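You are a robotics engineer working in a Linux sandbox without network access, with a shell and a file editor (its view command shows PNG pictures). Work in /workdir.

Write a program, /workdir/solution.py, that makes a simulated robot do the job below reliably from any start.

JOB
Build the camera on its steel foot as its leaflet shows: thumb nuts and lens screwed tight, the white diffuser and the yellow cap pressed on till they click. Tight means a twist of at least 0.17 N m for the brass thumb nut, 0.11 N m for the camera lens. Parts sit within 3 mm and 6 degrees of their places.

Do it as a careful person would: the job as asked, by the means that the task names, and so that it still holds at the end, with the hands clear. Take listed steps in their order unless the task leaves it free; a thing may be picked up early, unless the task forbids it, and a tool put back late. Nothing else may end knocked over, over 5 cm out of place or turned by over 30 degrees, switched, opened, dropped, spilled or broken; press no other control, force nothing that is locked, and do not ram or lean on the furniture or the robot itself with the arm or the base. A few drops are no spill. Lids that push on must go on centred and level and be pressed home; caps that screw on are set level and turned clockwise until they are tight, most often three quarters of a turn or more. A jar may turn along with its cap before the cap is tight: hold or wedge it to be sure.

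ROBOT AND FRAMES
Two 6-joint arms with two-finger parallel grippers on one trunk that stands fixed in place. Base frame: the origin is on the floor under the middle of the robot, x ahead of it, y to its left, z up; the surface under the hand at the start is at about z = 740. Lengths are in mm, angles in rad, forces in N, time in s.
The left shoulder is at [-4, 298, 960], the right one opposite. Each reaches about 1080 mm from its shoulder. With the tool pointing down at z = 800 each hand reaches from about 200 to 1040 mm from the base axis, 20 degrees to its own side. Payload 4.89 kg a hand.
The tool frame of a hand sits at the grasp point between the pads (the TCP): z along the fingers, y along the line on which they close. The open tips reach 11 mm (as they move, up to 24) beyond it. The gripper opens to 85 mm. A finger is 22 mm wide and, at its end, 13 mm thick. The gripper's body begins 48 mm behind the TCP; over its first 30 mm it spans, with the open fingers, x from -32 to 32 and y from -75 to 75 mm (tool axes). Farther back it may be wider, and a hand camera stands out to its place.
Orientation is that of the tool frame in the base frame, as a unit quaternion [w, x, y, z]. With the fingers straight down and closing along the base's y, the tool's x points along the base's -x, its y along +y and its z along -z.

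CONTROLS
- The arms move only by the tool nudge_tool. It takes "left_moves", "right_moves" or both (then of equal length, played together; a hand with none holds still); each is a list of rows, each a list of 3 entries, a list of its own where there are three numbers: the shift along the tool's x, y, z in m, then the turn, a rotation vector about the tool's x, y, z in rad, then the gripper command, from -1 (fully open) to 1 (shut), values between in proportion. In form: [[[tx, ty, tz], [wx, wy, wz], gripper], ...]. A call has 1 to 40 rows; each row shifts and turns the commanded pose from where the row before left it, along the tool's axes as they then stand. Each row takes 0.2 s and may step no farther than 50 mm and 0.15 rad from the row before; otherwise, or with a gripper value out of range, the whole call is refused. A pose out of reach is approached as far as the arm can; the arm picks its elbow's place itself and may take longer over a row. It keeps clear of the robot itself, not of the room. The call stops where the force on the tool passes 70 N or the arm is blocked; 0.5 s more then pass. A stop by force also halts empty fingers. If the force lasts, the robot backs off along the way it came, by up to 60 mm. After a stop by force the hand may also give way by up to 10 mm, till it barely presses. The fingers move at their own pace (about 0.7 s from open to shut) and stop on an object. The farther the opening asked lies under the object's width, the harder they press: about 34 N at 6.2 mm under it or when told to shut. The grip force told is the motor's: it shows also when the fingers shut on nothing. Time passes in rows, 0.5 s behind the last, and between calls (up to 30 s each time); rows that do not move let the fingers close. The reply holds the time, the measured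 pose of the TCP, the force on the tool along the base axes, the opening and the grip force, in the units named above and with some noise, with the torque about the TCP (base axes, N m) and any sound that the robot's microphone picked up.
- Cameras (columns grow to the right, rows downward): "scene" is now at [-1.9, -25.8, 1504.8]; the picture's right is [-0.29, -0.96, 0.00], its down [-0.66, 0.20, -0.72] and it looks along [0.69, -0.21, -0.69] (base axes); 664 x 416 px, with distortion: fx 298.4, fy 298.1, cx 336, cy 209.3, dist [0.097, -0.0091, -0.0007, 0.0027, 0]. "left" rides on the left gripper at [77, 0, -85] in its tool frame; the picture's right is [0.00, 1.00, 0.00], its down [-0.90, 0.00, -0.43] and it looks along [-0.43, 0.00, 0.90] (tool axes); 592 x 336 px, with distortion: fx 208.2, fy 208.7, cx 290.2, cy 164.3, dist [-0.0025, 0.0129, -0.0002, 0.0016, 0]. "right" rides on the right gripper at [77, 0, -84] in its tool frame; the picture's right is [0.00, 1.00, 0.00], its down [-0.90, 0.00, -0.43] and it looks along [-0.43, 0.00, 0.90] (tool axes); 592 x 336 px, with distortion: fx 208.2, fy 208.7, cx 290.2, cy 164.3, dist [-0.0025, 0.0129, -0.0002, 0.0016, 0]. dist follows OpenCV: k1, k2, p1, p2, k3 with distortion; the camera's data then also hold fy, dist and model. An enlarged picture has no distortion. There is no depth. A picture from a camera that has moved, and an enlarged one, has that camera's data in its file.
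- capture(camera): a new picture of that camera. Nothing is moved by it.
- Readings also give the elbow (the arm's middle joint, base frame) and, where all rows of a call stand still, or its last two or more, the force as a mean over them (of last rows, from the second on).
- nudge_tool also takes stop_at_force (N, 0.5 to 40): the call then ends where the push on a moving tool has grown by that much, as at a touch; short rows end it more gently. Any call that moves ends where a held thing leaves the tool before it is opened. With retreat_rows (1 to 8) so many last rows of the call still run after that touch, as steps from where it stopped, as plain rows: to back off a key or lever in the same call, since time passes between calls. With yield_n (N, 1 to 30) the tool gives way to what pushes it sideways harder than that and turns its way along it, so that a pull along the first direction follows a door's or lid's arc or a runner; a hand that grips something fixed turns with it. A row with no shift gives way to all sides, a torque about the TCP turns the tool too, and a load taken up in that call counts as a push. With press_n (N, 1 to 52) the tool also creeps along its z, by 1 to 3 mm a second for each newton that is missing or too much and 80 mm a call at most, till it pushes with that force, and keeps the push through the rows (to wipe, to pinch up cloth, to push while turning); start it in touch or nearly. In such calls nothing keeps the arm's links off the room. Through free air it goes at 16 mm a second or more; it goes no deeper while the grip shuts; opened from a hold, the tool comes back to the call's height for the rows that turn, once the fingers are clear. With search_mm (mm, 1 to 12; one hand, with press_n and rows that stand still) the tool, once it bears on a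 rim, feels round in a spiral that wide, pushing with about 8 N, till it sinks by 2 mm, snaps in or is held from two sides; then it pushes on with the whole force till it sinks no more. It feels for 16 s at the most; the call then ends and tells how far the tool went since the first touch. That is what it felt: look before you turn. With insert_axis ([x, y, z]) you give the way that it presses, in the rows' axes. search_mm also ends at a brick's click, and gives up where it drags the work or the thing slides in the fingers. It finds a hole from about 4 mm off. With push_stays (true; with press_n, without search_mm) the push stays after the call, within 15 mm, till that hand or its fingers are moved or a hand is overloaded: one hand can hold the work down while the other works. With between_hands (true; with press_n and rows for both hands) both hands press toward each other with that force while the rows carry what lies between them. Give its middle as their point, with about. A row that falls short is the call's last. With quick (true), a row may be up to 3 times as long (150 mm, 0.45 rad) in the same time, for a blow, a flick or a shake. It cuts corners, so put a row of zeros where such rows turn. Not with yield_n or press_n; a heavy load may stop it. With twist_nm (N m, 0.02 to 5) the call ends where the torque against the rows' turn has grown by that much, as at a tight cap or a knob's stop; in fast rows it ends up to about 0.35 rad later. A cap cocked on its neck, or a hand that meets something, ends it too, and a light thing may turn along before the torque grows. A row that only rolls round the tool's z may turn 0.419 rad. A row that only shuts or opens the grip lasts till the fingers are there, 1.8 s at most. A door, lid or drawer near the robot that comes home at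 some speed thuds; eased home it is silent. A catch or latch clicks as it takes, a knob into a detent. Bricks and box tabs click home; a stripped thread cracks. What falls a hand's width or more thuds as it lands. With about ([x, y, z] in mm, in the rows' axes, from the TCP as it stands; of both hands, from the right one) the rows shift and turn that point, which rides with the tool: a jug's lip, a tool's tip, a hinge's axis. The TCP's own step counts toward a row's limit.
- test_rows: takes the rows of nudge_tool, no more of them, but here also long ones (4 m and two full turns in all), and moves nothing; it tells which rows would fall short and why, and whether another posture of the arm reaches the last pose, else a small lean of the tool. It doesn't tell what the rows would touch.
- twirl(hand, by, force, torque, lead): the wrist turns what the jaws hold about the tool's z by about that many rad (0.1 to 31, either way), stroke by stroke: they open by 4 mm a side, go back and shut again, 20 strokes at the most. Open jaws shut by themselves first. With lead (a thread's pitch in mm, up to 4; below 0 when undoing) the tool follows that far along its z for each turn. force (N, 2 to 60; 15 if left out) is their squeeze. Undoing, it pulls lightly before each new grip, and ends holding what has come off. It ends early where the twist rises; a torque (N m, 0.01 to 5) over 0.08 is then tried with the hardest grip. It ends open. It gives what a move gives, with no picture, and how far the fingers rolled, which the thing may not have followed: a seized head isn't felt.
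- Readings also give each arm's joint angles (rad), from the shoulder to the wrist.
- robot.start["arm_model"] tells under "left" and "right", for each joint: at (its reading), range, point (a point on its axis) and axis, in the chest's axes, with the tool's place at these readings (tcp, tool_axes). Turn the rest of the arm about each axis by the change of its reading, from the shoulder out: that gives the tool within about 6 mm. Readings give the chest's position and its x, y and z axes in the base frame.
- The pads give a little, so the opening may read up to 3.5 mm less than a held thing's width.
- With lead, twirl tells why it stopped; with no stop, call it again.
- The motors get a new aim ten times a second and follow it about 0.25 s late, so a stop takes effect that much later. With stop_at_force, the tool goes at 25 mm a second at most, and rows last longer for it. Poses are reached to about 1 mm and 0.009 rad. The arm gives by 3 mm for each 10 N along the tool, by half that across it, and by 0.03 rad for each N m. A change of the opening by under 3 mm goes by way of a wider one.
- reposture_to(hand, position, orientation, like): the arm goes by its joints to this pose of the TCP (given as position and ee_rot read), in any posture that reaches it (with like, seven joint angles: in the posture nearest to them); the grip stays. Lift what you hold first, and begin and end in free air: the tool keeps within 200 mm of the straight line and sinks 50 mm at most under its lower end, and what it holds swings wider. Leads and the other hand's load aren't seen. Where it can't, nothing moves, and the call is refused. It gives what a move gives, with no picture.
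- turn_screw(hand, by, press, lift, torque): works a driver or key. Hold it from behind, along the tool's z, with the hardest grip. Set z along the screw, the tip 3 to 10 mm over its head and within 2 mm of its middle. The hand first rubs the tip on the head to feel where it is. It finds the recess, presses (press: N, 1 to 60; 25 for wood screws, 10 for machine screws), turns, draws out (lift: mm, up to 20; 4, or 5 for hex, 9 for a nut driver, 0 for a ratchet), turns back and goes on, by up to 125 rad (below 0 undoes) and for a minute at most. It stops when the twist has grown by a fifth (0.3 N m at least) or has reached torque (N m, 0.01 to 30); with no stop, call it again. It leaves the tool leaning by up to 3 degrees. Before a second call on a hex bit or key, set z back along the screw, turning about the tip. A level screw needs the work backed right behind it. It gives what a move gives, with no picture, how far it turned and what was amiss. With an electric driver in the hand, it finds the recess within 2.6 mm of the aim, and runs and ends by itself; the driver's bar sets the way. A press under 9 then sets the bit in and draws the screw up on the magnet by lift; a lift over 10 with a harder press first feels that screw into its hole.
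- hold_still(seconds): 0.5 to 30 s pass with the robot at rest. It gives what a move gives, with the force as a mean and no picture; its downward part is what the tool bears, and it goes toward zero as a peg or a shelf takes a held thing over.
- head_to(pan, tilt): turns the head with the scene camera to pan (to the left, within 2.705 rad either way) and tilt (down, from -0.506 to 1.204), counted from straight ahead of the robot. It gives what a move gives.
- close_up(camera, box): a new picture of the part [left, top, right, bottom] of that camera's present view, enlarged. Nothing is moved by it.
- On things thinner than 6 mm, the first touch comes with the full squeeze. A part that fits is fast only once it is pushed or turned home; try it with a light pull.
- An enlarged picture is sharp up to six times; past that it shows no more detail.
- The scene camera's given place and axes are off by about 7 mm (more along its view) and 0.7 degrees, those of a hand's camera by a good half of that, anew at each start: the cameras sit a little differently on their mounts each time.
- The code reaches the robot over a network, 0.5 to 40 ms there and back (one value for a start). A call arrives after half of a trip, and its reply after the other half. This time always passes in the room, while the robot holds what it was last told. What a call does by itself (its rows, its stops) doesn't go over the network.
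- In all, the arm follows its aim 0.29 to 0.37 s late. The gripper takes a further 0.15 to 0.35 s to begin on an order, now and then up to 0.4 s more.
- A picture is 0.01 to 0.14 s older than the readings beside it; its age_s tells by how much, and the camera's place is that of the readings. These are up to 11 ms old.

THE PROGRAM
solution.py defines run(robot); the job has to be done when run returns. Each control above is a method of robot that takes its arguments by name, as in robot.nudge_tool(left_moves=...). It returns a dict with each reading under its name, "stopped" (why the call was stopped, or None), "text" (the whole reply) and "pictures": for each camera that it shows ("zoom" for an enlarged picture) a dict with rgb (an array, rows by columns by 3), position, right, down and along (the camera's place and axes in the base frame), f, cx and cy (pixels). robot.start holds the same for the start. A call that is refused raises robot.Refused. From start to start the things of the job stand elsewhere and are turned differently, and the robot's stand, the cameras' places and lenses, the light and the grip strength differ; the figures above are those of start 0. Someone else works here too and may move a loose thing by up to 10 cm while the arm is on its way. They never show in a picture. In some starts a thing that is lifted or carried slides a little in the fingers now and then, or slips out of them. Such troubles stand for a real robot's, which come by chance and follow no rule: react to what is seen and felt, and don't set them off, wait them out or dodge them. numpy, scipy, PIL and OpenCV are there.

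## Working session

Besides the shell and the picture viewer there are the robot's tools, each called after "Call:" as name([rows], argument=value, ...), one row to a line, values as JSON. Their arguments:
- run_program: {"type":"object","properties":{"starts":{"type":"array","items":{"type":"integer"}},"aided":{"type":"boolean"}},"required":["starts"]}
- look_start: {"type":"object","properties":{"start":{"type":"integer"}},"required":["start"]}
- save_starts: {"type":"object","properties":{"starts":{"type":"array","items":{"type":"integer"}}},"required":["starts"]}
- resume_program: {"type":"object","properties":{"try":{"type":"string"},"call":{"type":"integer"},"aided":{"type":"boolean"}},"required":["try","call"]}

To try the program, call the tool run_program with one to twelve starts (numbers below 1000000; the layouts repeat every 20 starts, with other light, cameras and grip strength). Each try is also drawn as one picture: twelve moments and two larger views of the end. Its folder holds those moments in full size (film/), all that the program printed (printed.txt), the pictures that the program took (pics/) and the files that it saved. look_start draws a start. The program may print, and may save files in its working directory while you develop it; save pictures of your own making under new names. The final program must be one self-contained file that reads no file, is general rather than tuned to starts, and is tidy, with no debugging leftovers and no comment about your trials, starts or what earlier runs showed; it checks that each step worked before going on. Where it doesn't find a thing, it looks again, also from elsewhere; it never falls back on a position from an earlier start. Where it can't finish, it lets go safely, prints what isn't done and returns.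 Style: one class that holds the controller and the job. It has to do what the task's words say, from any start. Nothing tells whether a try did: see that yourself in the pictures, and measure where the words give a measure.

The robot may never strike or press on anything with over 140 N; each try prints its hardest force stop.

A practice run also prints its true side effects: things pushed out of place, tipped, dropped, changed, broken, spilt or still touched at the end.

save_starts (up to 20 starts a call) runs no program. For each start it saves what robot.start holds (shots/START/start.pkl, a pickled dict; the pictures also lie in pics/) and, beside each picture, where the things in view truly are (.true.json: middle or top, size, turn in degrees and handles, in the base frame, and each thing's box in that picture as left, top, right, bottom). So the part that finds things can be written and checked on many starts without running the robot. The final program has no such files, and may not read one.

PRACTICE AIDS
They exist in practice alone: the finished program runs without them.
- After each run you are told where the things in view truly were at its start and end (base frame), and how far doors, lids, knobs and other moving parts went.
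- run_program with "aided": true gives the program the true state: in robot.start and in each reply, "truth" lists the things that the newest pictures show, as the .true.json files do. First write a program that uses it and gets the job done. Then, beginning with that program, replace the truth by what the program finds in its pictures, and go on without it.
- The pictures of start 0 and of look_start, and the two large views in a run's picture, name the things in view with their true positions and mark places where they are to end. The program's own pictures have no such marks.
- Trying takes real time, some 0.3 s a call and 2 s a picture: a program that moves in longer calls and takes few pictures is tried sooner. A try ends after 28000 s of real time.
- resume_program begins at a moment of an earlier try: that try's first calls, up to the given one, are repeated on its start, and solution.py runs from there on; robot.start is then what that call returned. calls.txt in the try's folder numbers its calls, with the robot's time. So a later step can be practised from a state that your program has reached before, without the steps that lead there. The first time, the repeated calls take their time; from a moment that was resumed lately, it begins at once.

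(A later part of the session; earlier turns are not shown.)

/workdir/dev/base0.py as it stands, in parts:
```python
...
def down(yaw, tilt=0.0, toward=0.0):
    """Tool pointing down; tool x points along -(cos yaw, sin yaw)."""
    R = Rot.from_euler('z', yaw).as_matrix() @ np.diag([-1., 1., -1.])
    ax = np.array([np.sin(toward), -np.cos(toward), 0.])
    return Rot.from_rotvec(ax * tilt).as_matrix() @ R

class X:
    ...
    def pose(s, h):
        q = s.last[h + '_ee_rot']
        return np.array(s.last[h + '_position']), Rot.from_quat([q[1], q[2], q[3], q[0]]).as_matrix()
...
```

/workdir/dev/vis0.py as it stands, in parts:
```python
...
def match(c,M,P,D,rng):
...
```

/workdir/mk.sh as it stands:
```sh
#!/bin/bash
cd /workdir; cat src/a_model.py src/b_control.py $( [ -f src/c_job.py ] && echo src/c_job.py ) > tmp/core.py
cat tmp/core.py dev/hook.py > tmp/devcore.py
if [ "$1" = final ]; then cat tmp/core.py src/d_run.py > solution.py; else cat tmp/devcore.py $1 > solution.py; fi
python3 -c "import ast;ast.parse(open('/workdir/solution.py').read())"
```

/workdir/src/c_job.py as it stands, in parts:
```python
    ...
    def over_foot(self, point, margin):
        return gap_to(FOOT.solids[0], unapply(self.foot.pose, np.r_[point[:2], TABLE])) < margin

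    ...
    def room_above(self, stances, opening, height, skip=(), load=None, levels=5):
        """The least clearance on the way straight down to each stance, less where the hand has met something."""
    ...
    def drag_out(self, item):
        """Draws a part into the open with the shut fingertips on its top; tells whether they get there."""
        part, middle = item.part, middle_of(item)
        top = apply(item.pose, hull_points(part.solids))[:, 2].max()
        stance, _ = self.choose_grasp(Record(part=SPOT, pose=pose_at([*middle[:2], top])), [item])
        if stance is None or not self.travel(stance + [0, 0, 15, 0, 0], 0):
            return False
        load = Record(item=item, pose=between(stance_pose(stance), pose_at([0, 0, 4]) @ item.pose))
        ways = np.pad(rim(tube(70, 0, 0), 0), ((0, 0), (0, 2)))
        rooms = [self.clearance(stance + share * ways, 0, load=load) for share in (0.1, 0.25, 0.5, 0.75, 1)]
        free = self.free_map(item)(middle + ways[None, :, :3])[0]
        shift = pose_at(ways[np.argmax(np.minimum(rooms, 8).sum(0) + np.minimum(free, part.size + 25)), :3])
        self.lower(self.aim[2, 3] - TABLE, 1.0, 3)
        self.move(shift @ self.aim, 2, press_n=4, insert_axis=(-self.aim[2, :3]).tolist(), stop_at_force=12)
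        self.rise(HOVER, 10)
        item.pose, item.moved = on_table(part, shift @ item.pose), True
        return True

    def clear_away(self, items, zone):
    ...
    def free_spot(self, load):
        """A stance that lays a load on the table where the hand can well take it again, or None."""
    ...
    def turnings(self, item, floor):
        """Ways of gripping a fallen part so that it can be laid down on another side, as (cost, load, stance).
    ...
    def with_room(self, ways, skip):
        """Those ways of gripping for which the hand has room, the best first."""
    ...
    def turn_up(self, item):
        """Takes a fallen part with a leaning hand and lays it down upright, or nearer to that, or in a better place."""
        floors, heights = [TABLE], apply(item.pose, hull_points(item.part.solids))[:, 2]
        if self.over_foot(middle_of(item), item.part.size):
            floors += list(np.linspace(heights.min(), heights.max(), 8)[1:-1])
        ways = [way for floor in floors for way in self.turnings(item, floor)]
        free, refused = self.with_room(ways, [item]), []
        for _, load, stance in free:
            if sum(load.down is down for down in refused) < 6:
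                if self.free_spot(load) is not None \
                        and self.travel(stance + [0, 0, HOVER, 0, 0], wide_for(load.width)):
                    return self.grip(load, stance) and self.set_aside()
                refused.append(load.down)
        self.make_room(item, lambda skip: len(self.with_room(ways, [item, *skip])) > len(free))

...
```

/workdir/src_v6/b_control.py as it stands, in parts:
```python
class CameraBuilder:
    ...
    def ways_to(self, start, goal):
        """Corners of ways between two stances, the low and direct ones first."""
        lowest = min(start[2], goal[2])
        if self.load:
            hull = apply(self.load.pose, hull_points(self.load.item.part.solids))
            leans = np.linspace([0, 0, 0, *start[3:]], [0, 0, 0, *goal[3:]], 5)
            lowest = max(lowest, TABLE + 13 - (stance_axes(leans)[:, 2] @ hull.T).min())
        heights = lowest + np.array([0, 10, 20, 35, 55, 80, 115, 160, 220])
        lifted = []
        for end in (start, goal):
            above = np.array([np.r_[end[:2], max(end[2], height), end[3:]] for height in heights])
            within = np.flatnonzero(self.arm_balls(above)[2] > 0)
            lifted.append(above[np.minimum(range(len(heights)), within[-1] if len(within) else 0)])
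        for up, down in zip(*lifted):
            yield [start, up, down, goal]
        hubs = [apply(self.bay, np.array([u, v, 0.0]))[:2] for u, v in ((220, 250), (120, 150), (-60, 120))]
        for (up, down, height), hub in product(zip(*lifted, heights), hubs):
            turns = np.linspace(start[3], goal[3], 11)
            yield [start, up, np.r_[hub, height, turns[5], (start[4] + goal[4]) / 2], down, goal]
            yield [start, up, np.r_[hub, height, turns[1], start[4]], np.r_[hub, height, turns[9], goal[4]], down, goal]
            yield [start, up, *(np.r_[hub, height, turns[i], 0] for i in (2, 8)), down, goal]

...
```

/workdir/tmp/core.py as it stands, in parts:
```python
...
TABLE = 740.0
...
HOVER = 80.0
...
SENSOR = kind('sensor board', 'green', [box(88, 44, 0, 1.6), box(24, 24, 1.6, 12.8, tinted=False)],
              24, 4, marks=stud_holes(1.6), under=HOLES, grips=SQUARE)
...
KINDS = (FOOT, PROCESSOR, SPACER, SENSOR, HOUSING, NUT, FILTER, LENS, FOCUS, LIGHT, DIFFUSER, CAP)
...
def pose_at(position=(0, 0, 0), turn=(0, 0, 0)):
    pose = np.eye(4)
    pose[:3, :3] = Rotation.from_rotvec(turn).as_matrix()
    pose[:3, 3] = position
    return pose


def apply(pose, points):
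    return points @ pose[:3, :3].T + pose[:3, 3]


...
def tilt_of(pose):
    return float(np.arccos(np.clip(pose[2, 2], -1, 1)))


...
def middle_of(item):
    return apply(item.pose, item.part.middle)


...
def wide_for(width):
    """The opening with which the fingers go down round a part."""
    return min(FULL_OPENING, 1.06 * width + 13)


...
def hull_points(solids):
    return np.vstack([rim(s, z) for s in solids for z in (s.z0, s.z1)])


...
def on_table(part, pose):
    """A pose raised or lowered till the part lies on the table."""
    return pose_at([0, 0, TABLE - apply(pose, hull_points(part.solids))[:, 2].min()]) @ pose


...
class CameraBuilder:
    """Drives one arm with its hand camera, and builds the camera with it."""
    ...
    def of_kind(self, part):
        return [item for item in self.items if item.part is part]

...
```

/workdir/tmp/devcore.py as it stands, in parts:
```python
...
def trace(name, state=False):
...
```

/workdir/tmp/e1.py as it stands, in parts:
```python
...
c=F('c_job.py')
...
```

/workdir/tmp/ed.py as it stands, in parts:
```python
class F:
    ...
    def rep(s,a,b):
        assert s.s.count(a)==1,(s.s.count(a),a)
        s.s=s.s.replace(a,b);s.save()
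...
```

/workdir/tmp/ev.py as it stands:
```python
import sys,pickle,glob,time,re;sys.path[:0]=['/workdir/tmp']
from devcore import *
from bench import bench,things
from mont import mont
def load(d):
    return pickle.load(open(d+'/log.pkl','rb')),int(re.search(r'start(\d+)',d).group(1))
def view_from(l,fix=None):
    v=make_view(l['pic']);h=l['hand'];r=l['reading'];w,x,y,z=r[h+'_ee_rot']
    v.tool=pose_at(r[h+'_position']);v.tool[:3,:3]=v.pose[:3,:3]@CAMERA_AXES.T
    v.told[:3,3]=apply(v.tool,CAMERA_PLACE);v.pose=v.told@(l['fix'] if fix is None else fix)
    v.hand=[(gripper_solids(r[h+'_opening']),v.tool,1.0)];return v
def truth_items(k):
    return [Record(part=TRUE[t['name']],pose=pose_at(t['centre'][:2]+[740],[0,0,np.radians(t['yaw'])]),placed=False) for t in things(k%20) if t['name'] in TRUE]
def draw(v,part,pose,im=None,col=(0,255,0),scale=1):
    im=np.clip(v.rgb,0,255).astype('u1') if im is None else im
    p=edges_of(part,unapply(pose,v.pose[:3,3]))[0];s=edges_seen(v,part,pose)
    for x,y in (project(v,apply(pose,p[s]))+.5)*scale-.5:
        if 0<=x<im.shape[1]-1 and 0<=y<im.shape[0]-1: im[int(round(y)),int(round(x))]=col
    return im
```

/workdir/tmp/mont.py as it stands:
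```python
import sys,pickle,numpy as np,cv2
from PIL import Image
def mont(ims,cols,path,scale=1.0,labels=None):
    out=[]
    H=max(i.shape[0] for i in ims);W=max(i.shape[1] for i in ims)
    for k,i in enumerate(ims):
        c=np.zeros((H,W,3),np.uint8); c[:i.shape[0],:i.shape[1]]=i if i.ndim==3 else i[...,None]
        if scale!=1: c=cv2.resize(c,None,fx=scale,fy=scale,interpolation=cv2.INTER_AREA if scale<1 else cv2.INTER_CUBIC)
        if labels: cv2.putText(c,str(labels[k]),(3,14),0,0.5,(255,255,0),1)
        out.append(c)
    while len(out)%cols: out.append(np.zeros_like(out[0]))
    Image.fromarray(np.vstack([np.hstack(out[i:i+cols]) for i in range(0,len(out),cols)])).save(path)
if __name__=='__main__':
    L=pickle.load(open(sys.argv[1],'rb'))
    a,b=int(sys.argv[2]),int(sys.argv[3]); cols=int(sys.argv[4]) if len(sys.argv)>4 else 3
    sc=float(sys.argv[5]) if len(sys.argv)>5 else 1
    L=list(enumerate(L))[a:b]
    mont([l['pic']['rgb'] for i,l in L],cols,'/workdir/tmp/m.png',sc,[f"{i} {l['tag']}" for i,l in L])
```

Call:
run_program(starts=[126,129,132,133], aided=true)

```text
start 126: the program ran to its end; ended at 800 s after 345 calls; force stops 0; side effects: cam nut0 on the floor; picture: runs/031_start126/film.png
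truly, at the start (base frame, mm): camera foot middle [574.0, 502.0, 773.0], turned -94.0 degrees; processor board middle [645.0, 687.0, 748.0], turned 178.0 degrees; brass spacer middle [555.0, 268.0, 749.0], turned -102.0 degrees; brass spacer middle [587.0, 335.0, 749.0], turned -125.0 degrees; sensor board middle [810.0, 659.0, 747.0], turned -59.0 degrees; camera housing middle [688.0, 407.0, 764.0], turned -92.0 degrees; colour filter middle [705.0, 228.0, 747.0], turned -174.0 degrees; focus ring middle [548.0, 641.0, 746.0], turned -70.0 degrees; light ring middle [710.0, 590.0, 750.0], turned -57.0 degrees; brass thumb nut middle [584.0, 385.0, 747.0], turned 65.0 degrees; brass thumb nut middle [508.0, 358.0, 747.0], turned -83.0 degrees; camera lens middle [825.0, 573.0, 772.0], turned -178.0 degrees; diffuser ring middle [789.0, 397.0, 744.0], turned 0.0 degrees; dust cap middle [503.0, 260.0, 746.0], turned 39.0 degrees; red lead middle [559.0, 58.0, 743.0]; blue lead middle [560.0, 138.0, 743.0]
truly, at the end (base frame, mm): camera foot middle [574.0, 501.0, 773.0], turned -94.0 degrees; processor board middle [575.0, 501.0, 765.0], turned -94.0 degrees; brass spacer middle [577.0, 538.0, 768.0], turned -131.0 degrees; brass spacer middle [572.0, 464.0, 768.0], turned 173.0 degrees; sensor board middle [575.0, 502.0, 784.0], turned -94.0 degrees; camera housing middle [574.0, 501.0, 778.0], turned 86.0 degrees; colour filter middle [705.0, 228.0, 747.0], turned -174.0 degrees; focus ring middle [548.0, 641.0, 746.0], turned -70.0 degrees; light ring middle [710.0, 590.0, 750.0], turned -57.0 degrees; brass thumb nut middle [1000.0, 577.0, 7.0], turned -76.0 degrees; brass thumb nut middle [508.0, 358.0, 747.0], turned -83.0 degrees; camera lens middle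 [825.0, 573.0, 772.0], turned -178.0 degrees; diffuser ring middle [789.0, 397.0, 744.0], turned 0.0 degrees; dust cap middle [503.0, 260.0, 746.0], turned 39.0 degrees; camera leaflet middle [972.0, 485.0, 873.0], turned -90.0 degrees
1:drag 4:beside 6:low 9:hover 11:beside
The housing slipped out of the fingers.
The thumb nut slipped out of the fingers.
Stopped: the hand has no room at the thumb nut. Not fitted: thumb nut, thumb nut, colour filter, lens, focus ring, light ring, diffuser, dust cap.

start 129: the program ran to its end; ended at 2929 s after 942 calls; force stops 5, the hardest at 80 N; side effects: none; picture: runs/031_start129/film.png
truly, at the start (base frame, mm): camera foot middle [568.0, 351.0, 773.0], turned 163.0 degrees; processor board middle [545.0, 562.0, 748.0], turned 109.0 degrees; brass spacer middle [723.0, 216.0, 749.0], turned -29.0 degrees; brass spacer middle [743.0, 361.0, 749.0], turned 125.0 degrees; sensor board middle [622.0, 515.0, 747.0], turned -89.0 degrees; camera housing middle [540.0, 138.0, 764.0], turned 13.0 degrees; colour filter middle [830.0, 264.0, 747.0], turned 39.0 degrees; focus ring middle [829.0, 554.0, 746.0], turned 150.0 degrees; light ring middle [702.0, 157.0, 750.0], turned 85.0 degrees; brass thumb nut middle [564.0, 479.0, 747.0], turned 114.0 degrees; brass thumb nut middle [827.0, 485.0, 747.0], turned -19.0 degrees; camera lens middle [764.0, 543.0, 772.0], turned -179.0 degrees; diffuser ring middle [799.0, 408.0, 744.0], turned -176.0 degrees; dust cap middle [782.0, 166.0, 746.0], turned -35.0 degrees; blue lead middle [560.0, 38.0, 743.0]; red lead middle [559.0, -42.0, 743.0]
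truly, at the end (base frame, mm): camera foot middle [555.0, 351.0, 773.0], turned 159.0 degrees; processor board middle [555.0, 351.0, 765.0], turned 160.0 degrees; brass spacer middle [589.0, 338.0, 768.0], turned 125.0 degrees; sensor board middle [555.0, 351.0, 784.0], turned -21.0 degrees; camera housing middle [554.0, 351.0, 778.0], turned -20.0 degrees; colour filter middle [555.0, 351.0, 804.0], turned 38.0 degrees; focus ring middle [555.0, 351.0, 827.0], turned 150.0 degrees; light ring middle [555.0, 351.0, 843.0], turned 97.0 degrees; brass thumb nut middle [589.0, 338.0, 804.0], turned 110.0 degrees; brass thumb nut middle [520.0, 364.0, 804.0], turned -60.0 degrees; camera lens middle [554.0, 351.0, 830.0], turned -175.0 degrees; diffuser ring middle [555.0, 351.0, 852.0], turned -177.0 degrees; dust cap middle [554.0, 351.0, 863.0], turned -60.0 degrees; blue plug middle [658.0, 55.0, 746.0], turned -90.0 degrees; blue lead middle [560.0, 38.0, 743.0]; blue plug middle [658.0, 21.0, 746.0], turned -90.0 degrees
0:drag 4:beside 5:beside 10:beside 12:hover
The housing slipped out of the fingers.
The thumb nut slipped out of the fingers.
The light ring slipped out of the fingers.
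The dust cap slipped out of the fingers.
The camera is built.

start 132: the program ran to its end; ended at 1018 s after 446 calls; force stops 0; side effects: none; picture: runs/031_start132/film.png
truly, at the start (base frame, mm): camera foot middle [745.0, -271.0, 773.0], turned -135.0 degrees; processor board middle [985.0, -196.0, 748.0], turned -53.0 degrees; brass spacer middle [691.0, -208.0, 749.0], turned 105.0 degrees; brass spacer middle [735.0, -378.0, 749.0], turned 59.0 degrees; sensor board middle [820.0, -328.0, 747.0], turned -129.0 degrees; camera housing middle [637.0, -412.0, 764.0], turned -126.0 degrees; colour filter middle [959.0, -340.0, 747.0], turned 57.0 degrees; focus ring middle [770.0, -493.0, 746.0], turned 160.0 degrees; light ring middle [902.0, -410.0, 750.0], turned 94.0 degrees; brass thumb nut middle [895.0, -120.0, 747.0], turned -38.0 degrees; brass thumb nut middle [571.0, -336.0, 747.0], turned 168.0 degrees; camera lens middle [851.0, -181.0, 772.0], turned 35.0 degrees; diffuser ring middle [902.0, -243.0, 744.0], turned 42.0 degrees; dust cap middle [495.0, -423.0, 746.0], turned 159.0 degrees; blue plug middle [575.0, -568.0, 746.0], turned -135.0 degrees; blue plug middle [550.0, -592.0, 746.0], turned -135.0 degrees
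truly, at the end (base frame, mm): camera foot middle [743.0, -269.0, 773.0], turned -137.0 degrees; processor board middle [743.0, -269.0, 765.0], turned 44.0 degrees; brass spacer middle [770.0, -244.0, 768.0], turned 119.0 degrees; brass spacer middle [716.0, -295.0, 768.0], turned -45.0 degrees; sensor board middle [779.0, -392.0, 746.0], turned -150.0 degrees; camera housing middle [637.0, -412.0, 764.0], turned -126.0 degrees; colour filter middle [959.0, -340.0, 747.0], turned 57.0 degrees; focus ring middle [770.0, -493.0, 746.0], turned 160.0 degrees; light ring middle [902.0, -410.0, 750.0], turned 94.0 degrees; brass thumb nut middle [895.0, -120.0, 747.0], turned -38.0 degrees; brass thumb nut middle [571.0, -336.0, 747.0], turned 168.0 degrees; camera lens middle [851.0, -181.0, 772.0], turned 35.0 degrees; diffuser ring middle [902.0, -243.0, 744.0], turned 42.0 degrees; dust cap middle [495.0, -423.0, 746.0], turned 159.0 degrees; camera leaflet middle [1035.0, -557.0, 873.0], turned -135.0 degrees; blue lead middle [493.0, -510.0, 743.0]
1:hover 3:hover 7:drag 9:beside 11:hover
The spacer slipped out of the fingers.
The sensor board slipped out of the fingers.
Stopped: the sensor board could not be picked up. Not fitted: sensor board, housing, thumb nut, thumb nut, colour filter, lens, focus ring, light ring, diffuser, dust cap.

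start 133: the program ran to its end; ended at 864 s after 400 calls; force stops 0; side effects: cam housing on the floor; picture: runs/031_start133/film.png
truly, at the start (base frame, mm): camera foot middle [586.0, 392.0, 773.0], turned -87.0 degrees; processor board middle [683.0, 593.0, 748.0], turned 3.0 degrees; brass spacer middle [667.0, 535.0, 749.0], turned -100.0 degrees; brass spacer middle [821.0, 312.0, 749.0], turned 141.0 degrees; sensor board middle [720.0, 339.0, 747.0], turned -59.0 degrees; camera housing middle [723.0, 169.0, 764.0], turned -87.0 degrees; colour filter middle [622.0, 163.0, 747.0], turned -86.0 degrees; focus ring middle [881.0, 564.0, 746.0], turned 177.0 degrees; light ring middle [793.0, 543.0, 750.0], turned -84.0 degrees; brass thumb nut middle [506.0, 512.0, 747.0], turned -35.0 degrees; brass thumb nut middle [719.0, 507.0, 747.0], turned 162.0 degrees; camera lens middle [618.0, 514.0, 772.0], turned -3.0 degrees; diffuser ring middle [841.0, 417.0, 744.0], turned -45.0 degrees; dust cap middle [611.0, 284.0, 746.0], turned 116.0 degrees; blue lead middle [610.0, 38.0, 743.0]; red lead middle [609.0, -42.0, 743.0]
truly, at the end (base frame, mm): camera foot middle [586.0, 392.0, 773.0], turned -87.0 degrees; processor board middle [586.0, 391.0, 765.0], turned -87.0 degrees; brass spacer middle [589.0, 355.0, 768.0], turned -164.0 degrees; brass spacer middle [584.0, 429.0, 768.0], turned 135.0 degrees; sensor board middle [586.0, 391.0, 784.0], turned 93.0 degrees; camera housing middle [443.0, 239.0, 24.0], turned 172.0 degrees; colour filter middle [622.0, 163.0, 747.0], turned -86.0 degrees; focus ring middle [881.0, 564.0, 746.0], turned 177.0 degrees; light ring middle [793.0, 543.0, 750.0], turned -84.0 degrees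; brass thumb nut middle [506.0, 512.0, 747.0], turned -35.0 degrees; brass thumb nut middle [719.0, 507.0, 747.0], turned 162.0 degrees; camera lens middle [618.0, 514.0, 772.0], turned -3.0 degrees; diffuser ring middle [841.0, 417.0, 744.0], turned -45.0 degrees; dust cap middle [611.0, 284.0, 746.0], turned 116.0 degrees; blue plug middle [708.0, 55.0, 746.0], turned -90.0 degrees; blue lead middle [610.0, 38.0, 743.0]
1:beside 3:hover 4:beside 6:beside 9:beside
The spacer slipped out of the fingers.
The sensor board slipped out of the fingers.
The housing slipped out of the fingers.
Stopped: the housing is lost. Not fitted: housing, thumb nut, thumb nut, colour filter, lens, focus ring, light ring, diffuser, dust cap.
```

```bash
cd /workdir && python3 - <<'E'
import pickle
C=pickle.load(open('/workdir/runs/031_start129/calls.pkl','rb'))
for n,name,k,r in C:
    s=str(r.get('stopped'))
    if s!='None' and 'changed by' not in s and 'twist' not in s: print(n,name,len(k.get('left_moves',[])),{a:b for a,b in k.items() if 'moves' not in a},r.get('left_position'),r.get('left_opening'),r.get('left_force'),s[:75])
E
echo; awk '/INJECT/{n++} n>=2' runs/031_start132/trace.txt | grep -v "shows\|all_in_place True\|^   measure" | cut -c1-165 | sed 's/sensor board/sb/g' | head -34
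```

```text
234 nudge_tool 2 {} [592.2, 377.9, 841.2] 0.0 [-0.7, 3.3, 7.4] stopped in row 2 (left hand): the force on the tool passed its limit at 75 
238 nudge_tool 2 {} [591.8, 364.8, 841.4] 0.0 [0.9, -1.0, 0.6] stopped in row 2 (left hand): the force on the tool passed its limit at 80 
315 nudge_tool 3 {} [567.9, 360.3, 847.1] 0.0 [1.0, -1.0, 7.8] stopped in row 3 (left hand): the force on the tool passed its limit at 80 
318 nudge_tool 2 {} [566.8, 375.0, 842.7] 0.0 [-1.1, 2.9, 4.6] stopped in row 2 (left hand): the force on the tool passed its limit at 72 
321 nudge_tool 16 {} [565.8, 372.6, 842.1] 0.0 [0.6, -0.2, -0.9] stopped in row 11 (left hand): the force on the tool passed its limit at 75

c191 INJECT gap 0.0 TRUE sb
c191 put(step:sb) -> False
c192 catches() -> False F[-0.5, -0.6, 0.1] gap 0.0 held [ 747.52 -272.38   79.9 ]
   free [v51,v52,v53] [ 792.01 -323.89  748.44] tilt 175 share 0.86
   free [v54,v55,v56] [ 792.58 -324.24  748.55] tilt 176 share 0.96
c206 examine(sb@<747.5 -272.4 740.1>,[ 747.5  -272.38  746.51]) -> True
c206 locate(sb@<747.5 -272.4 740.1>) -> None
c206 set_aside() -> None
c206 fell_into_place(sb@<793.0 -324.1 754.9>,step:sb) -> False
c216 grip(rec,[ 774.99 -335.22  775.58    0.56   -0.15]) -> False F[-0.1, -0.7, -0.5] gap 59.7
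c216 turn_up(sb@<793.0 -324.1 754.9>) -> False
   free [v57,v58,v59] [ 795.21 -329.21  747.69] tilt 177 share 0.95
c222 examine(sb@<793.0 -324.1 754.9>,[ 792.58 -324.24  748.55]) -> True
c222 locate(sb@<793.0 -324.1 754.9>) -> None
c227 SLIP at [753.6, -352.8, 773.5] t450 stopped in row 1 (ri
c229 grip(rec,[ 753.56 -353.35  775.02   -2.62   -0.75]) -> False F[-0.3, 0.0, -0.5] gap 60.3
c229 turn_up(sb@<795.5 -329.0 754.1>) -> False
   free [v60,v61,v62] [ 820.64 -332.53  746.99] tilt 180 share 0.96
   free [v63,v64,v65] [ 820.62 -332.51  747.03] tilt 180 share 0.93
c241 examine(sb@<795.5 -329.0 754.1>,[ 795.21 -329.21  747.69]) -> True
c241 locate(sb@<795.5 -329.0 754.1>) -> None
c246 grip(rec,[ 852.2  -351.38  771.45   -0.54   -0.15]) -> True F[-1.3, 0.2, -0.2] gap 43.8 held [ 820.76 -332.43   13.31]
c247 carry([ 746.77 -412.3   784.78   -2.62   -0.15]) -> True F[0.0, 0.0, -0.5] gap 43.8 held [ 778.21 -394.13   26.37]
c248 lower(39,1.00,3) -> True F[-0.1, -0.5, 0.6] gap 43.8 held [ 779.36 -393.63   13.39] STOP
   free [v66,v67,v68] [ 779.68 -393.78  747.08] tilt 180 share 0.96
c256 examine(sb@<779.4 -393.6 752.8>,[ 779.37 -393.63  746.44]) -> True
c256 locate(sb@<779.4 -393.6 752.8>) -> None
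c256 set_aside() -> None
c256 turn_up(sb@<820.6 -332.5 753.4>) -> None
c262 grip(rec,[ 811.19 -374.83  771.6     0.54   -0.15]) -> True F[-1.0, -0.1, 1.0] gap 43.9 held [ 779.53 -393.6    13.56]
c263 carry([ 747.05 -412.14  785.65   -2.62   -0.15]) -> True F[-0.1, -0.2, -0.4] gap 43.9 held [ 780.23 -394.24   26.46]
c264 lower(39,1.00,3) -> True F[0.0, -0.1, 0.8] gap 43.9 held [ 780.63 -393.44   13.46] STOP
   free [v69,v70,v71] [ 780.62 -393.2   746.89] tilt 180 share 0.97
c272 examine(sb@<780.6 -393.4 752.9>,[ 780.63 -393.42  746.46]) -> True
```

```bash
cd /workdir && awk '{n=substr($1,2)+0} /^c/{c=n} c>=168 && c<=325' runs/031_start129/trace.txt | grep -v "shows\|all_in_place True\|^   measure\|make_room\|locate(\|set_aside\|^   check\|^   insp" | cut -c1-140 | sed 's/housing/h/g; s/  */ /g' | head -48
```

```text
c171 grip(rec,[643.63 439.71 767.78 4.71 0. ]) -> True F[0.1, 0.4, -0.2] gap 24.3 held [643.32 439.68 -0. ]
c172 carry([624.04 417.02 783.58 -0.29 -0. ]) -> True F[-0.4, -0.7, -0.2] gap 24.3 held [624.38 416.67 16.8 ]
c173 carry([568.1 350.62 846.8 -0.29 -0. ]) -> True F[0.1, -1.2, -0.4] gap 24.3 held [568.3 350.79 79.1 ]
c174 check_load() -> True F[0.1, -1.2, -0.4] gap 24.3 held [568.07 350.59 79.1 ] TRUE [([568.0, 351.0, 826.0], 1)]
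c178 lower(8.50,0.70) -> False F[0.6, 0.9, -0.5] gap 24.3 held [567.95 350.83 58.9 ]
c179 lower(18.30,3,6) -> True F[-0.4, 0.0, -0.9] gap 24.3 held [568.43 350.47 56.1 ] STOP
c180 check_load() -> True F[-0.4, 0.0, -0.9] gap 24.3 held [568.31 350.52 56.1 ] STOP TRUE [([568.0, 351.0, 803.0], 0)]
c181 lower(15.50,3,8) -> False F[0.0, -0.1, -0.6] gap 24.3 held [568.3 350.66 40.7 ]
c182 lower(13.10,0.70,8) -> True F[0.8, 0.5, 1.2] gap 24.3 held [568.1 350.66 37.1 ] STOP
c182 feed(step:sensor board) -> True F[0.8, 0.5, 1.2] gap 24.3 held [568.1 350.66 37.1 ] STOP
c182 put(step:sensor board) -> True
c186 inspect(sensor board@<568.1 350.7 777.1>,step:sensor board) -> True
== c186 t364 4
c190 measure(h@<539.8 137.9 740.0>,v57) -> True
c197 grip(rec,[540.12 138.03 779.68 0.23 0. ]) -> True F[0.6, -0.1, 0.8] gap 56.1 held [540. 138.59 0. ]
c198 carry([556.43 263.43 795.32 -0.3 0. ]) -> True F[0.9, 0.4, -2.2] gap 56.1 held [556.39 263.31 16. ]
c199 carry([567.6 350.37 858.5 -0.3 0. ]) -> True F[0.0, -0.3, -1.1] gap 56.1 held [567.69 350.7 79.6 ]
c203 INJECT gap 0.0 TRUE h
c203 put(step:h) -> False
c204 catches() -> False F[-0.2, 0.0, -0.3] gap 0.0 held [553.89 366.7 79.6 ]
 free [v58,v59,v60] [553.33 376.96 794.06] tilt 41 share 0.95
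 free [v61,v62,v63] [553.52 377.09 793.88] tilt 41 share 0.96
c218 examine(h@<553.9 366.7 740.1>,[553.85 366.71 764.41]) -> True
c218 fell_into_place(h@<552.2 361.2 775.5>,step:h) -> False
c221 lower(128.92,1.00,3) -> True F[-0.4, 0.1, 0.4] gap 0.0 STOP
c223 drag_out(h@<552.2 361.2 775.5>) -> True F[0.0, -0.2, -0.1] gap 0.0
c223 turn_up(h@<552.2 361.2 775.5>) -> None
 free [v64,v65,v66] [582.58 370.28 763.03] tilt 94 share 0.34
 free [v67,v68] [555.29 364.1 724.56] tilt 114 share 0.53
c240 examine(h@<601.7 410.7 761.5>,[603.02 426.58 779.84]) -> False
 free [v70,v71,v72] [526.11 378.52 793.39] tilt 40 share 0.79
 free [v73,v74,v75] [532.47 377.66 794.7 ] tilt 29 share 0.95
c254 examine(h@<601.7 410.7 761.5>,[517.81 368.64 768. ]) -> True
c256 lower(131.36,1.00,3) -> True F[-0.5, -0.1, 0.0] gap 0.0 STOP
c258 drag_out(h@<533.1 365.8 773.5>) -> True F[0.5, 0.4, 0.5] gap 0.0
c258 turn_up(h@<533.1 365.8 773.5>) -> None
 free [v76,v77,v78] [539.18 375.74 829.54] tilt 72 share 0.32
 free [v79,v80,v81] [532.31 378.32 793.55] tilt 41 share 0.98
c270 examine(h@<572.0 424.0 761.6>,[571.36 435.86 782.81]) -> True
c272 lower(128.70,1.00,3) -> True F[0.6, 0.1, 0.0] gap 0.0 STOP
c274 drag_out(h@<531.2 362.3 775.3>) -> True F[-0.1, 0.9, 0.2] gap 0.0
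c274 turn_up(h@<531.2 362.3 775.3>) -> None
 free [v82,v83,v84] [532.44 378.15 793.51] tilt 41 share 0.99
 free [v85,v86,v87] [532.72 378.21 793.54] tilt 41 share 0.98
c286 examine(h@<580.7 411.8 762.2>,[581.81 427.81 780.49]) -> True
c288 lower(128.54,1.00,3) -> True F[-0.4, 0.0, 0.4] gap 0.0 STOP
c290 drag_out(h@<531.6 362.3 775.2>) -> True F[0.2, 0.2, 0.1] gap 0.0
c290 turn_up(h@<531.6 362.3 775.2>) -> None
```

```bash
cd /workdir/tmp && export OMP_NUM_THREADS=1 OPENBLAS_NUM_THREADS=1; python3 - <<'E'
from ed import *
f=F('c_job.py')
f.rep('''        item.pose, item.moved = on_table(part, shift @ item.pose), True
        return True
''','''        item.pose, item.moved = item.pose if self.over_foot(middle, 10) else on_table(part, shift @ item.pose), True
        return True
''')
E
cd ..; ./mk.sh dev/r_inj.py; cd tmp; sed -n 1,14p t_135.py; cat > t_132.py <<'E'
from ev import *
d='/workdir/runs/031_start132';L,k=load(d)
dd,start=pickle.loads(pickle.load(open(d+'/points.pkl','rb'))[3][3])
b=CameraBuilder.__new__(CameraBuilder); b.__dict__.update(dd)
for i in b.items: i.part=[k for k in KINDS if k.name==i.part.name][0]
it=b.of_kind(SENSOR)[0]; it.pose=[x[1] for x in L[73]['items'] if KINDS[x[0]] is SENSOR][0]
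it.pose=pose_at([0,0,.7])@it.pose
print(middle_of(it),tilt_of(it.pose),apply(it.pose,hull_points(SENSOR.solids))[:,2].min())
ways=b.turnings(it,TABLE);free=b.with_room(ways,[it])
from collections import Counter
key=lambda w:(tuple(w[1].down.round(2)),round(w[2][4],2))
print('ways',Counter(key(w) for w in ways if w[1].down[2]<.5))
print('free',Counter(key(w) for w in free if w[1].down[2]<.5))
for w in ways:
    if w[1].down[2]<.5: print(key(w),w[2].round(2),b.room_above(w[2][None],wide_for(44),HOVER,[it]).round(),b.room_above(w[2][None],wide_for(44),HOVER,b.items).round(),b.free_spot(w[1]))
E
python3 t_132.py | sed 's/np.float64//g' | cut -c1-400 | head -30
```

```text
from fake import *
import glob
def state(run,tag):
    d=sorted(glob.glob('/workdir/runs/'+run))[-1]
    pts=pickle.load(open(d+'/points.pkl','rb'))
    n,t,tg,blob=[p for p in pts if p[2]==tag][0]
    import types,__main__
    dd,start=pickle.loads(blob)
    b=Dev.__new__(Dev);b.__dict__.update(dd);b.robot=Record(start=start,n=0)
    for i in b.items: i.part=[k for k in KINDS if k.name==i.part.name][0]
    return b
if __name__=='__main__':
    b=state('025_start135',10)
    f,t=setup(15)
[ 781.   -393.42  747.18] 3.1359073555919332 740.7
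ways Counter({(((0.87), (0.0), (-0.5)), (-1.2)): 1, (((0.96), (0.0), (-0.3)), (-1.2)): 1, (((0.87), (0.0), (-0.5)), (-1.05)): 1, (((0.96), (0.0), (-0.3)), (-1.05)): 1, (((0.87), (0.0), (-0.5)), (-0.9)): 1, (((0.96), (0.0), (-0.3)), (-0.9)): 1, (((0.96), (0.0), (-0.3)), (-0.75)): 1, (((-0.96), (0.0), (-0.3)), (0.75)): 1, (((-0.87), (0.0), (-0.5)), (0.9)): 1, (((-0.96), (0.0), (-0.3)), (0.9)): 1, ((
free Counter()
(((0.87), (0.0), (-0.5)), (-1.2)) [ 820.17 -370.71  760.35    0.53   -1.2 ] [-109.] [-109.] [ 674.28 -492.79  814.26    0.      0.89]
(((0.96), (0.0), (-0.3)), (-1.2)) [ 820.17 -370.71  760.35    0.53   -1.2 ] [-109.] [-109.] [ 794.17 -472.71  823.4     1.05    0.67]
(((0.87), (0.0), (-0.5)), (-1.05)) [ 819.52 -371.09  761.98    0.53   -1.05] [-81.] [-81.] [ 673.24 -492.79  812.8     0.      1.04]
(((0.96), (0.0), (-0.3)), (-1.05)) [ 819.52 -371.09  761.98    0.53   -1.05] [-81.] [-81.] [ 793.5  -473.87  822.21    1.05    0.82]
(((0.87), (0.0), (-0.5)), (-0.9)) [ 818.48 -371.69  763.52    0.53   -0.9 ] [-51.] [-51.] [ 704.43 -419.56  811.     -1.05    1.19]
(((0.96), (0.0), (-0.3)), (-0.9)) [ 818.48 -371.69  763.52    0.53   -0.9 ] [-51.] [-51.] [ 679.82 -492.79  820.62    0.      0.97]
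(((0.96), (0.0), (-0.3)), (-0.75)) [ 818.3  -371.79  764.92    0.53   -0.75] [-20.] [-20.] [ 710.79 -450.98  820.01    0.52    1.12]
(((-0.96), (0.0), (-0.3)), (0.75)) [ 744.44 -414.63  765.3     0.53    0.75] [-13.] [17.] [ 779.65 -410.24  818.76    1.05   -1.13]
(((-0.87), (0.0), (-0.5)), (0.9)) [ 743.91 -414.94  763.69    0.53    0.9 ] [-13.] [-3.] [ 782.55 -405.22  810.13    1.05   -1.2 ]
(((-0.96), (0.0), (-0.3)), (0.9)) [ 743.91 -414.94  763.69    0.53    0.9 ] [-13.] [-3.] [ 778.97 -411.4   819.83    1.05   -0.98]
(((-0.87), (0.0), (-0.5)), (-1.2)) [ 741.78 -416.17  759.88   -2.62   -1.2 ] [-63.] [-63.] [ 674.3  -492.79  814.17    0.      0.9 ]
(((-0.96), (0.0), (-0.3)), (-1.2)) [ 741.78 -416.17  759.88   -2.62   -1.2 ] [-63.] [-63.] [ 794.17 -472.71  823.32    1.05    0.68]
(((-0.87), (0.0), (-0.5)), (-1.05)) [ 742.87 -415.54  762.38   -2.62   -1.05] [-16.] [-16.] [ 672.77 -492.79  811.84    0.      1.05]
(((-0.96), (0.0), (-0.3)), (-1.05)) [ 742.87 -415.54  762.38   -2.62   -1.05] [-16.] [-16.] [ 793.17 -474.44  821.38    1.05    0.83]
(((-0.87), (0.0), (-0.5)), (-0.9)) [ 744.01 -414.88  763.83   -2.62   -0.9 ] [-7.] [24.] [ 704.28 -391.01  809.97   -1.05    1.2 ]
(((-0.96), (0.0), (-0.3)), (-0.9)) [ 744.01 -414.88  763.83   -2.62   -0.9 ] [-7.] [24.] [ 679.29 -492.79  819.68    0.      0.98]
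(((-0.96), (0.0), (-0.3)), (-0.75)) [ 744.28 -414.72  765.13   -2.62   -0.75] [-2.] [29.] [ 710.45 -451.18  818.98    0.52    1.13]
(((0.96), (0.0), (-0.3)), (0.75)) [ 817.92 -372.01  765.33   -2.62    0.75] [-19.] [-19.] [ 779.53 -410.44  819.47    1.05   -1.12]
(((0.87), (0.0), (-0.5)), (0.9)) [ 818.43 -371.71  763.59   -2.62    0.9 ] [-51.] [-51.] [ 782.44 -405.4   810.92    1.05   -1.19]
(((0.96), (0.0), (-0.3)), (0.9)) [ 818.43 -371.71  763.59   -2.62    0.9 ] [-51.] [-51.] [ 778.78 -411.73  820.55    1.05   -0.97]
```

```bash
cd /workdir/tmp && export OMP_NUM_THREADS=1 OPENBLAS_NUM_THREADS=1; python3 - <<'E'
from ed import *
f=F('c_job.py')
f.rep('''        free, refused = self.with_room(ways, [item]), []
''','''        righting = [way for way in ways if way[1].down[2] < max(-item.pose[2, 2] - 0.2, -0.99)]
        if self.with_room(righting, [other for other in self.items if not other.placed]):
            ways = righting
        free, refused = self.with_room(ways, [item]), []
''')
E
cd ..; ./mk.sh dev/r_inj.py; cd tmp; sed -n 1,200p t_plan.py | cut -c1-200 | head -40; ls t_*.py; grep -n "thumb nut" ../runs/031_start126/trace.txt | grep -v "shows" | cut -c1-130 | sed 's/thumb nut/n/g; s/  */ /g' | head -12; grep -A7 -m2 INJECT ../runs/031_start126/trace.txt | tail -8 | cut -c1-120
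```

```text
"""dry planning over all layouts with the kinematic fake"""
from fake import *
def dry(b):
    def grip(load,stance): b.move(stance_pose(stance)); b.set_fingers(load.width); b.load=load; b.log.append('%s%s'%(load.item.part.name[:5],'' if stance[4]==0 else '(%.1f)'%stance[4])); return True
    b.grip=grip;b.log=[]
    b.picture=b.close_view=lambda *a:None;b.notice=lambda *a:[];b.measure=lambda *a:True;b.locate_stack=lambda:None;b.locate=lambda i:None
    b.lower=lambda d,*a:b.rise(-14)
    b.ease=lambda:None
    tr=b.travel
    def travel(*a,**k):
        r=tr(*a,**k)
        if not r: b.log.append('NOWAY')
        return r
    b.travel=travel
    mv=b.move
    b.move=lambda p,s=35.,**k:mv(p,max(s,20))
def shuffle(b,k):
    rng=np.random.default_rng(k)
    for p in KINDS:
        while len(b.of_kind(p))<p.count: b.items.append(Record(part=p,pose=b.bay@pose_at([0,-500,0]),placed=False,moved=False))
    todo=[i for i in b.items if k>=20 or not in_bay(b.bay,i.pose[:3,3])]
    if k>=20 and rng.random()<.7: todo=[i for i in todo if i is not b.foot]
    for i in todo: i.pose=b.bay@pose_at([0,-900,0])
    for i in sorted(todo,key=lambda i:-i.part.radius):
        for _ in range(3000):
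            pose=b.bay@pose_at([rng.uniform(15,393 if i.part.radius<40 else 365),rng.uniform(*{'housing':(-45,200),'processor board':(180,465),'sensor board':(-45,430)}.get(i.part.name,(-50,468))),0] 
            P=apply(pose,skin_of(i.part));L=unapply(b.bay,P)
            if L[:,0].min()<5 or L[:,0].max()>405 or L[:,1].max()>486 or np.linalg.norm(pose[:2,3]-b.arm.base[:2])>1060: continue
            if all(min(gap_to(o.part.solids[0],unapply(o.pose,np.vstack([P,pose[:3,3]]))*[1,1,0]+[0,0,1]).min(),np.linalg.norm(o.pose[:2,3]-pose[:2,3])-25)>20 for o in b.items if o is not i): i.pose=p
if __name__=='__main__':
  for k in map(int,sys.argv[1:]) if len(sys.argv)>1 else range(20):
    f,b=setup(k%20);stock(b,k%20);shuffle(b,k);dry(b);t=time.time()
    b.move(stance_pose(np.r_[apply(b.bay,np.array([150,150,200.])),0,0]))
    try:
        for _ in range(4):
            if b.working_room(b.foot.pose)<=4: b.draw_foot();b.log.append('foot %s'%unapply(b.bay,b.foot.pose[:3,3]).round())
        for s in STEPS:
            it=b.loose(s.part)[0]
            n=len(b.log);b.free_hemmed_parts(it)
            if len(b.log)>n: b.log.append('HEM%s'%b.log[n:])
t_132.py
t_135.py
t_a.py
t_arm.py
t_b.py
t_bay.py
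t_cl.py
t_cl2.py
t_cl3.py
t_cover.py
t_cover2.py
t_dim.py
t_dist.py
t_dist2.py
t_fit.py
t_free.py
t_free2.py
t_gap.py
t_geo.py
t_map.py
t_moved.py
t_ms.py
t_ms2.py
t_notice.py
t_notice2.py
t_plan.py
t_route.py
t_scan.py
t_show.py
t_srch.py
t_turn.py
t_tw.py
t_tw2.py
t_why.py
t_why2.py
8:c32 measure(n@<584.1 384.7 740.0>,v16) -> False
10:c38 examine(n@<584.1 384.7 740.0>,[584.14 384.67 747. ]) -> False
12:c46 examine(n@<584.1 384.7 740.0>,[496.09 407.65 747. ]) -> True
13:c46 locate(n@<584.1 384.7 740.0>) -> None
142:c266 measure(n@<497.0 407.2 740.0>,v73) -> True
149:c276 put(step:n) -> False
152:c285 examine(n@<529.1 433.0 740.0>,[529.05 433.02 747.02]) -> False
154:c291 examine(n@<529.1 433.0 740.0>,[529.05 433.02 812.32]) -> False
156:c297 examine(n@<529.1 433.0 740.0>,[529.05 433.02 777.32]) -> False
158:c305 examine(n@<529.1 433.0 740.0>,[507.49 356.13 747. ]) -> False
160:c313 examine(n@<529.1 433.0 740.0>,[504.55 263.84 747. ]) -> False
162:c323 examine(n@<529.1 433.0 740.0>,[728.22 254.16 752.25]) -> False
c194 INJECT gap 0.2 TRUE housing
c194 put(step:housing) -> False
c195 catches() -> False F[-0.9, -0.5, -1.0] gap 0.2 held [558.23 515.43  78.7 ]
   free [v57,v58,v59] [485.14 551.17 765.05] tilt 180 share 0.87
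   free [v60,v61,v62] [485.   551.18 765.32] tilt 179 share 0.91
c209 examine(housing@<558.2 515.4 740.2>,[558.34 515.46 764.5 ]) -> True
c209 locate(housing@<558.2 515.4 740.2>) -> None
c209 set_aside() -> None
```

```bash
cd /workdir && sed -n '143,175p' runs/031_start126/trace.txt | grep -v "^   shows" | cut -c1-150 | sed 's/thumb nut/n/g; s/  */ /g'
```

```text
c267 all_in_place True checked 5 of 9
c273 grip(rec,[497.09 407.75 770.26 1.57 0. ]) -> True F[-0.5, -0.2, 0.3] gap 24.6 held [497.16 407.79 -0. ]
c274 carry([512.58 418.85 786.49 1.51 0. ]) -> True F[-0.1, -0.3, 0.1] gap 24.6 held [512.05 419.54 16. ]
c275 SLIP at [529.7, 431.9, 867.4] t613 stopped in row 8 (le
c275 nudge_tool |heard: thud, thud, thud|stopped in row 8 (left hand): the held thing left the tool; the commanded pose is now the measured one
c276 carry([571.91 463.46 849.9 1.51 0. ]) -> False F[-0.3, 0.2, -0.9] gap 0.0 held [528.99 432.89 115.1 ]
c276 put(step:n) -> False
c277 catches() -> False F[-0.1, 0.3, 0.7] gap 0.0 held [529.05 433.04 115.3 ]
 free [v74,v75,v76] [532.4 432.79 743.46] tilt 73 share 0.01
c285 examine(n@<529.1 433.0 740.0>,[529.05 433.02 747.02]) -> False
 free [v77,v78,v79] [522.07 412.48 834.54] tilt 88 share 0.07
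c291 examine(n@<529.1 433.0 740.0>,[529.05 433.02 812.32]) -> False
 free [v80,v81,v82] [529.91 432.6 746.75] tilt 4 share 0.02
c297 examine(n@<529.1 433.0 740.0>,[529.05 433.02 777.32]) -> False
 free [v84,v85,v86] [508.22 357.53 747.83] tilt 0 share 1.00
c305 examine(n@<529.1 433.0 740.0>,[507.49 356.13 747. ]) -> False
 free [v88,v89,v90] [503.4 256.34 726.4 ] tilt 90 share 0.17
c313 examine(n@<529.1 433.0 740.0>,[504.55 263.84 747. ]) -> False
 free [v93,v94,v95] [747.2 256.85 727.98] tilt 68 share 0.25
c323 examine(n@<529.1 433.0 740.0>,[728.22 254.16 752.25]) -> False
 free [v96,v97,v98] [720.82 256.98 728.19] tilt 67 share 0.23
c329 examine(n@<529.1 433.0 740.0>,[702.34 254.35 752.25]) -> False
 free [v100,v101,v102] [902.73 564.04 791.89] tilt 94 share 0.56
 free [v103,v104,v105] [898.42 564.91 755.61] tilt 92 share 0.66
c343 examine(n@<529.1 433.0 740.0>,[927.63 592.5 752.25]) -> True
c343 locate(n@<529.1 433.0 740.0>) -> None
c343 set_aside() -> None
c343 fell_into_place(n@<891.4 564.6 755.8>,step:n) -> False
c343 drag_out(n@<891.4 564.6 755.8>) -> False F[-0.3, 0.0, 0.2] gap 34.0
```

```bash
cd /workdir/tmp && export OMP_NUM_THREADS=1 OPENBLAS_NUM_THREADS=1; cat > t_high.py <<'E'
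from ev import *
from collections import defaultdict
S=defaultdict(list)
for d in sorted(glob.glob('/workdir/runs/'+sys.argv[1]+'*')):
    C=pickle.load(open(d+'/calls.pkl','rb'));tr=open(d+'/trace.txt').read().split('\n');step=None
    for ln in tr:
        if ln.startswith('== '): step=int(ln.split()[-1])
        m=re.match(r'c(\d+) carry\(.*held \[(.*)\]',ln)
        if m:
            n=int(m.group(1));_,name,k,r=C[n-1];h=[a for a in k if 'moves' in a][0][:-6]
            j=n-2
            while h+'_position' not in C[j][3]: j-=1
            r0=C[j][3];w,x,y,z=r0[h+'_ee_rot'];P=pose_at(r0[h+'_position'],Rotation.from_quat([x,y,z,w]).as_rotvec());zs=[P[2,3]]
            for t,w,g in k[h+'_moves']: P=P@pose_at(np.array(t)*1000,w);zs.append(P[2,3])
            held=float(m.group(2).split()[2]);S[(step,'seat' if held>40 else 'low')].append(round(max(zs)-zs[-1]))
for k in sorted(S): print(k,S[k])
E
python3 t_high.py 030
```

```text
(0, 'low') [9, 19, 35, 0, 0, 19, 79, 19, 7, 54, 7, 0, 34, 0, 0, 17, 19, 0]
(0, 'seat') [14, 14, 14, 17, 14, 17, 17, 14, 14, 17, 17, 16]
(1, 'low') [0, 0, 0, 77, 0, 7, 52, 17, 17, 0, 0, 0]
(1, 'seat') [17, 17, 18, 14, 16, 18, 17, 0, 18, 17, 17, 17, 16]
(2, 'low') [0, 0, 32, 52, 0, 32, 52, 0, 17, 7, 0, 0]
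(2, 'seat') [16, 17, 17, 18, 17, 17, 17, 16, 18, 17, 17, 16]
(3, 'low') [79, 77, 7, 0, 19, 0, 0, 0, 7, 79, 0, 0, 0, 0, 17]
(3, 'seat') [16, 17, 17, 14, 17, 16, 17, 17, 16, 17, 16, 16]
(4, 'low') [0, 0, 0, 0, 0, 0, 7, 0, 0, 17, 0]
(4, 'seat') [14, 18, 17, 16, 17, 17, 17, 16, 17, 15, 17, 16]
(5, 'low') [0, 0, 7, 0, 0, 0, 0, 0, 0, 19, 0, 0, 0, 17, 0]
(5, 'seat') [17, 17, 17, 16, 17, 16, 17, 14, 17, 17, 16, 17]
(6, 'low') [0, 0, 77, 0, 7, 0, 19, 0, 0, 32, 0, 0, 0, 0, 0, 0]
(6, 'seat') [0, 0, 12, 0, 8, 0, 0, 0, 11, 0, 0, 0]
(7, 'low') [0, 17, 0, 0, 0, 0, 0, 8, 0, 0, 0, 0]
(7, 'seat') [0, 0, 11, 0, 11, 10, 0, 10, 11, 11, 0, 11]
(8, 'low') [0, 0, 0, 0, 0, 0, 9, 19, 7, 0, 0, 0, 0, 32, 0, 0]
(8, 'seat') [10, 10, 10, 9, 7, 7, 10, 10, 10, 10, 10, 10]
(9, 'low') [0, 0, 0, 0, 0, 0, 0, 0, 0, 0, 0, 79, 7, 19, 0, 0, 0, 0, 7, 9, 0]
(9, 'seat') [38, 39, 40, 39, 5, 40, 40, 40, 39, 41, 40, 40, 39]
(10, 'low') [34, 0, 0, 0, 0, 0, 19, 0, 0, 0, 0, 0, 0, 0, 0, 0]
(10, 'seat') [40, 40, 41, 40, 40, 40, 40, 40, 40, 40, 40, 41]
(11, 'low') [0, 0, 0, 0, 0, 0, 0, 0, 0, 0, 0, 0]
(11, 'seat') [40, 39, 41, 40, 40, 40, 0, 37, 40, 40, 37, 40, 39]
(12, 'low') [0, 0, 0, 0, 0, 0, 0, 0, 0, 0, 0, 0, 0]
(12, 'seat') [40, 40, 41, 40, 40, 39, 40, 40, 40, 40, 40, 39]
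```

```bash
cd /workdir/tmp && export OMP_NUM_THREADS=1 OPENBLAS_NUM_THREADS=1; python3 - <<'E'
from ed import *
f=F('b_control.py')
f.rep('''        lowest = min(start[2], goal[2])
        if self.load:''','''        lowest, extra = min(start[2], goal[2]), []
        if self.load:''')
f.rep('''        heights = lowest + np.array([0, 10, 20, 35, 55, 80, 115, 160, 220])
''','''            extra = [goal[2] + height for height in (5, 12, 22) if goal[2] > lowest + 35]
        heights = sorted([lowest + height for height in (0, 10, 20, 35, 55, 80, 115, 160, 220)] + extra)
''')
E
cd ..; ./mk.sh dev/r_inj.py; cd tmp; sed -i 's/b.picture=b.close_view=lambda \*a:None;/b.picture=b.close_view=lambda *a:None;b.all_in_place=lambda:True;/' t_plan.py; grep -n "surveyed\|unseen" fake.py; sed -i 's/b.surveyed *= *True/b.unseen=[]/' fake.py; (python3 t_plan.py $(seq 0 39) > p1.txt 2>&1 & python3 t_plan.py $(seq 40 79) > p2.txt 2>&1; wait); cat p1.txt p2.txt | grep -c .; grep -c NOWAY p1.txt p2.txt; grep -i "error\|FAIL\|room" p1.txt p2.txt | cut -c1-200 | head -5; head -2 p1.txt | cut -c1-250
```

```text
18:    b.items=[Record(part=TRUE[t['name']],pose=pose_at(t['centre'][:2]+[740],[0,0,np.radians(t['yaw'])]),placed=t['name']=='camera foot',moved=False) for t in things(k) if t['name'] in TRUE];b.surveyed=True;b.foot=b.of_kind(FOOT)[0]
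80
p1.txt:0
p2.txt:0
0 13  15
1 16  18
```

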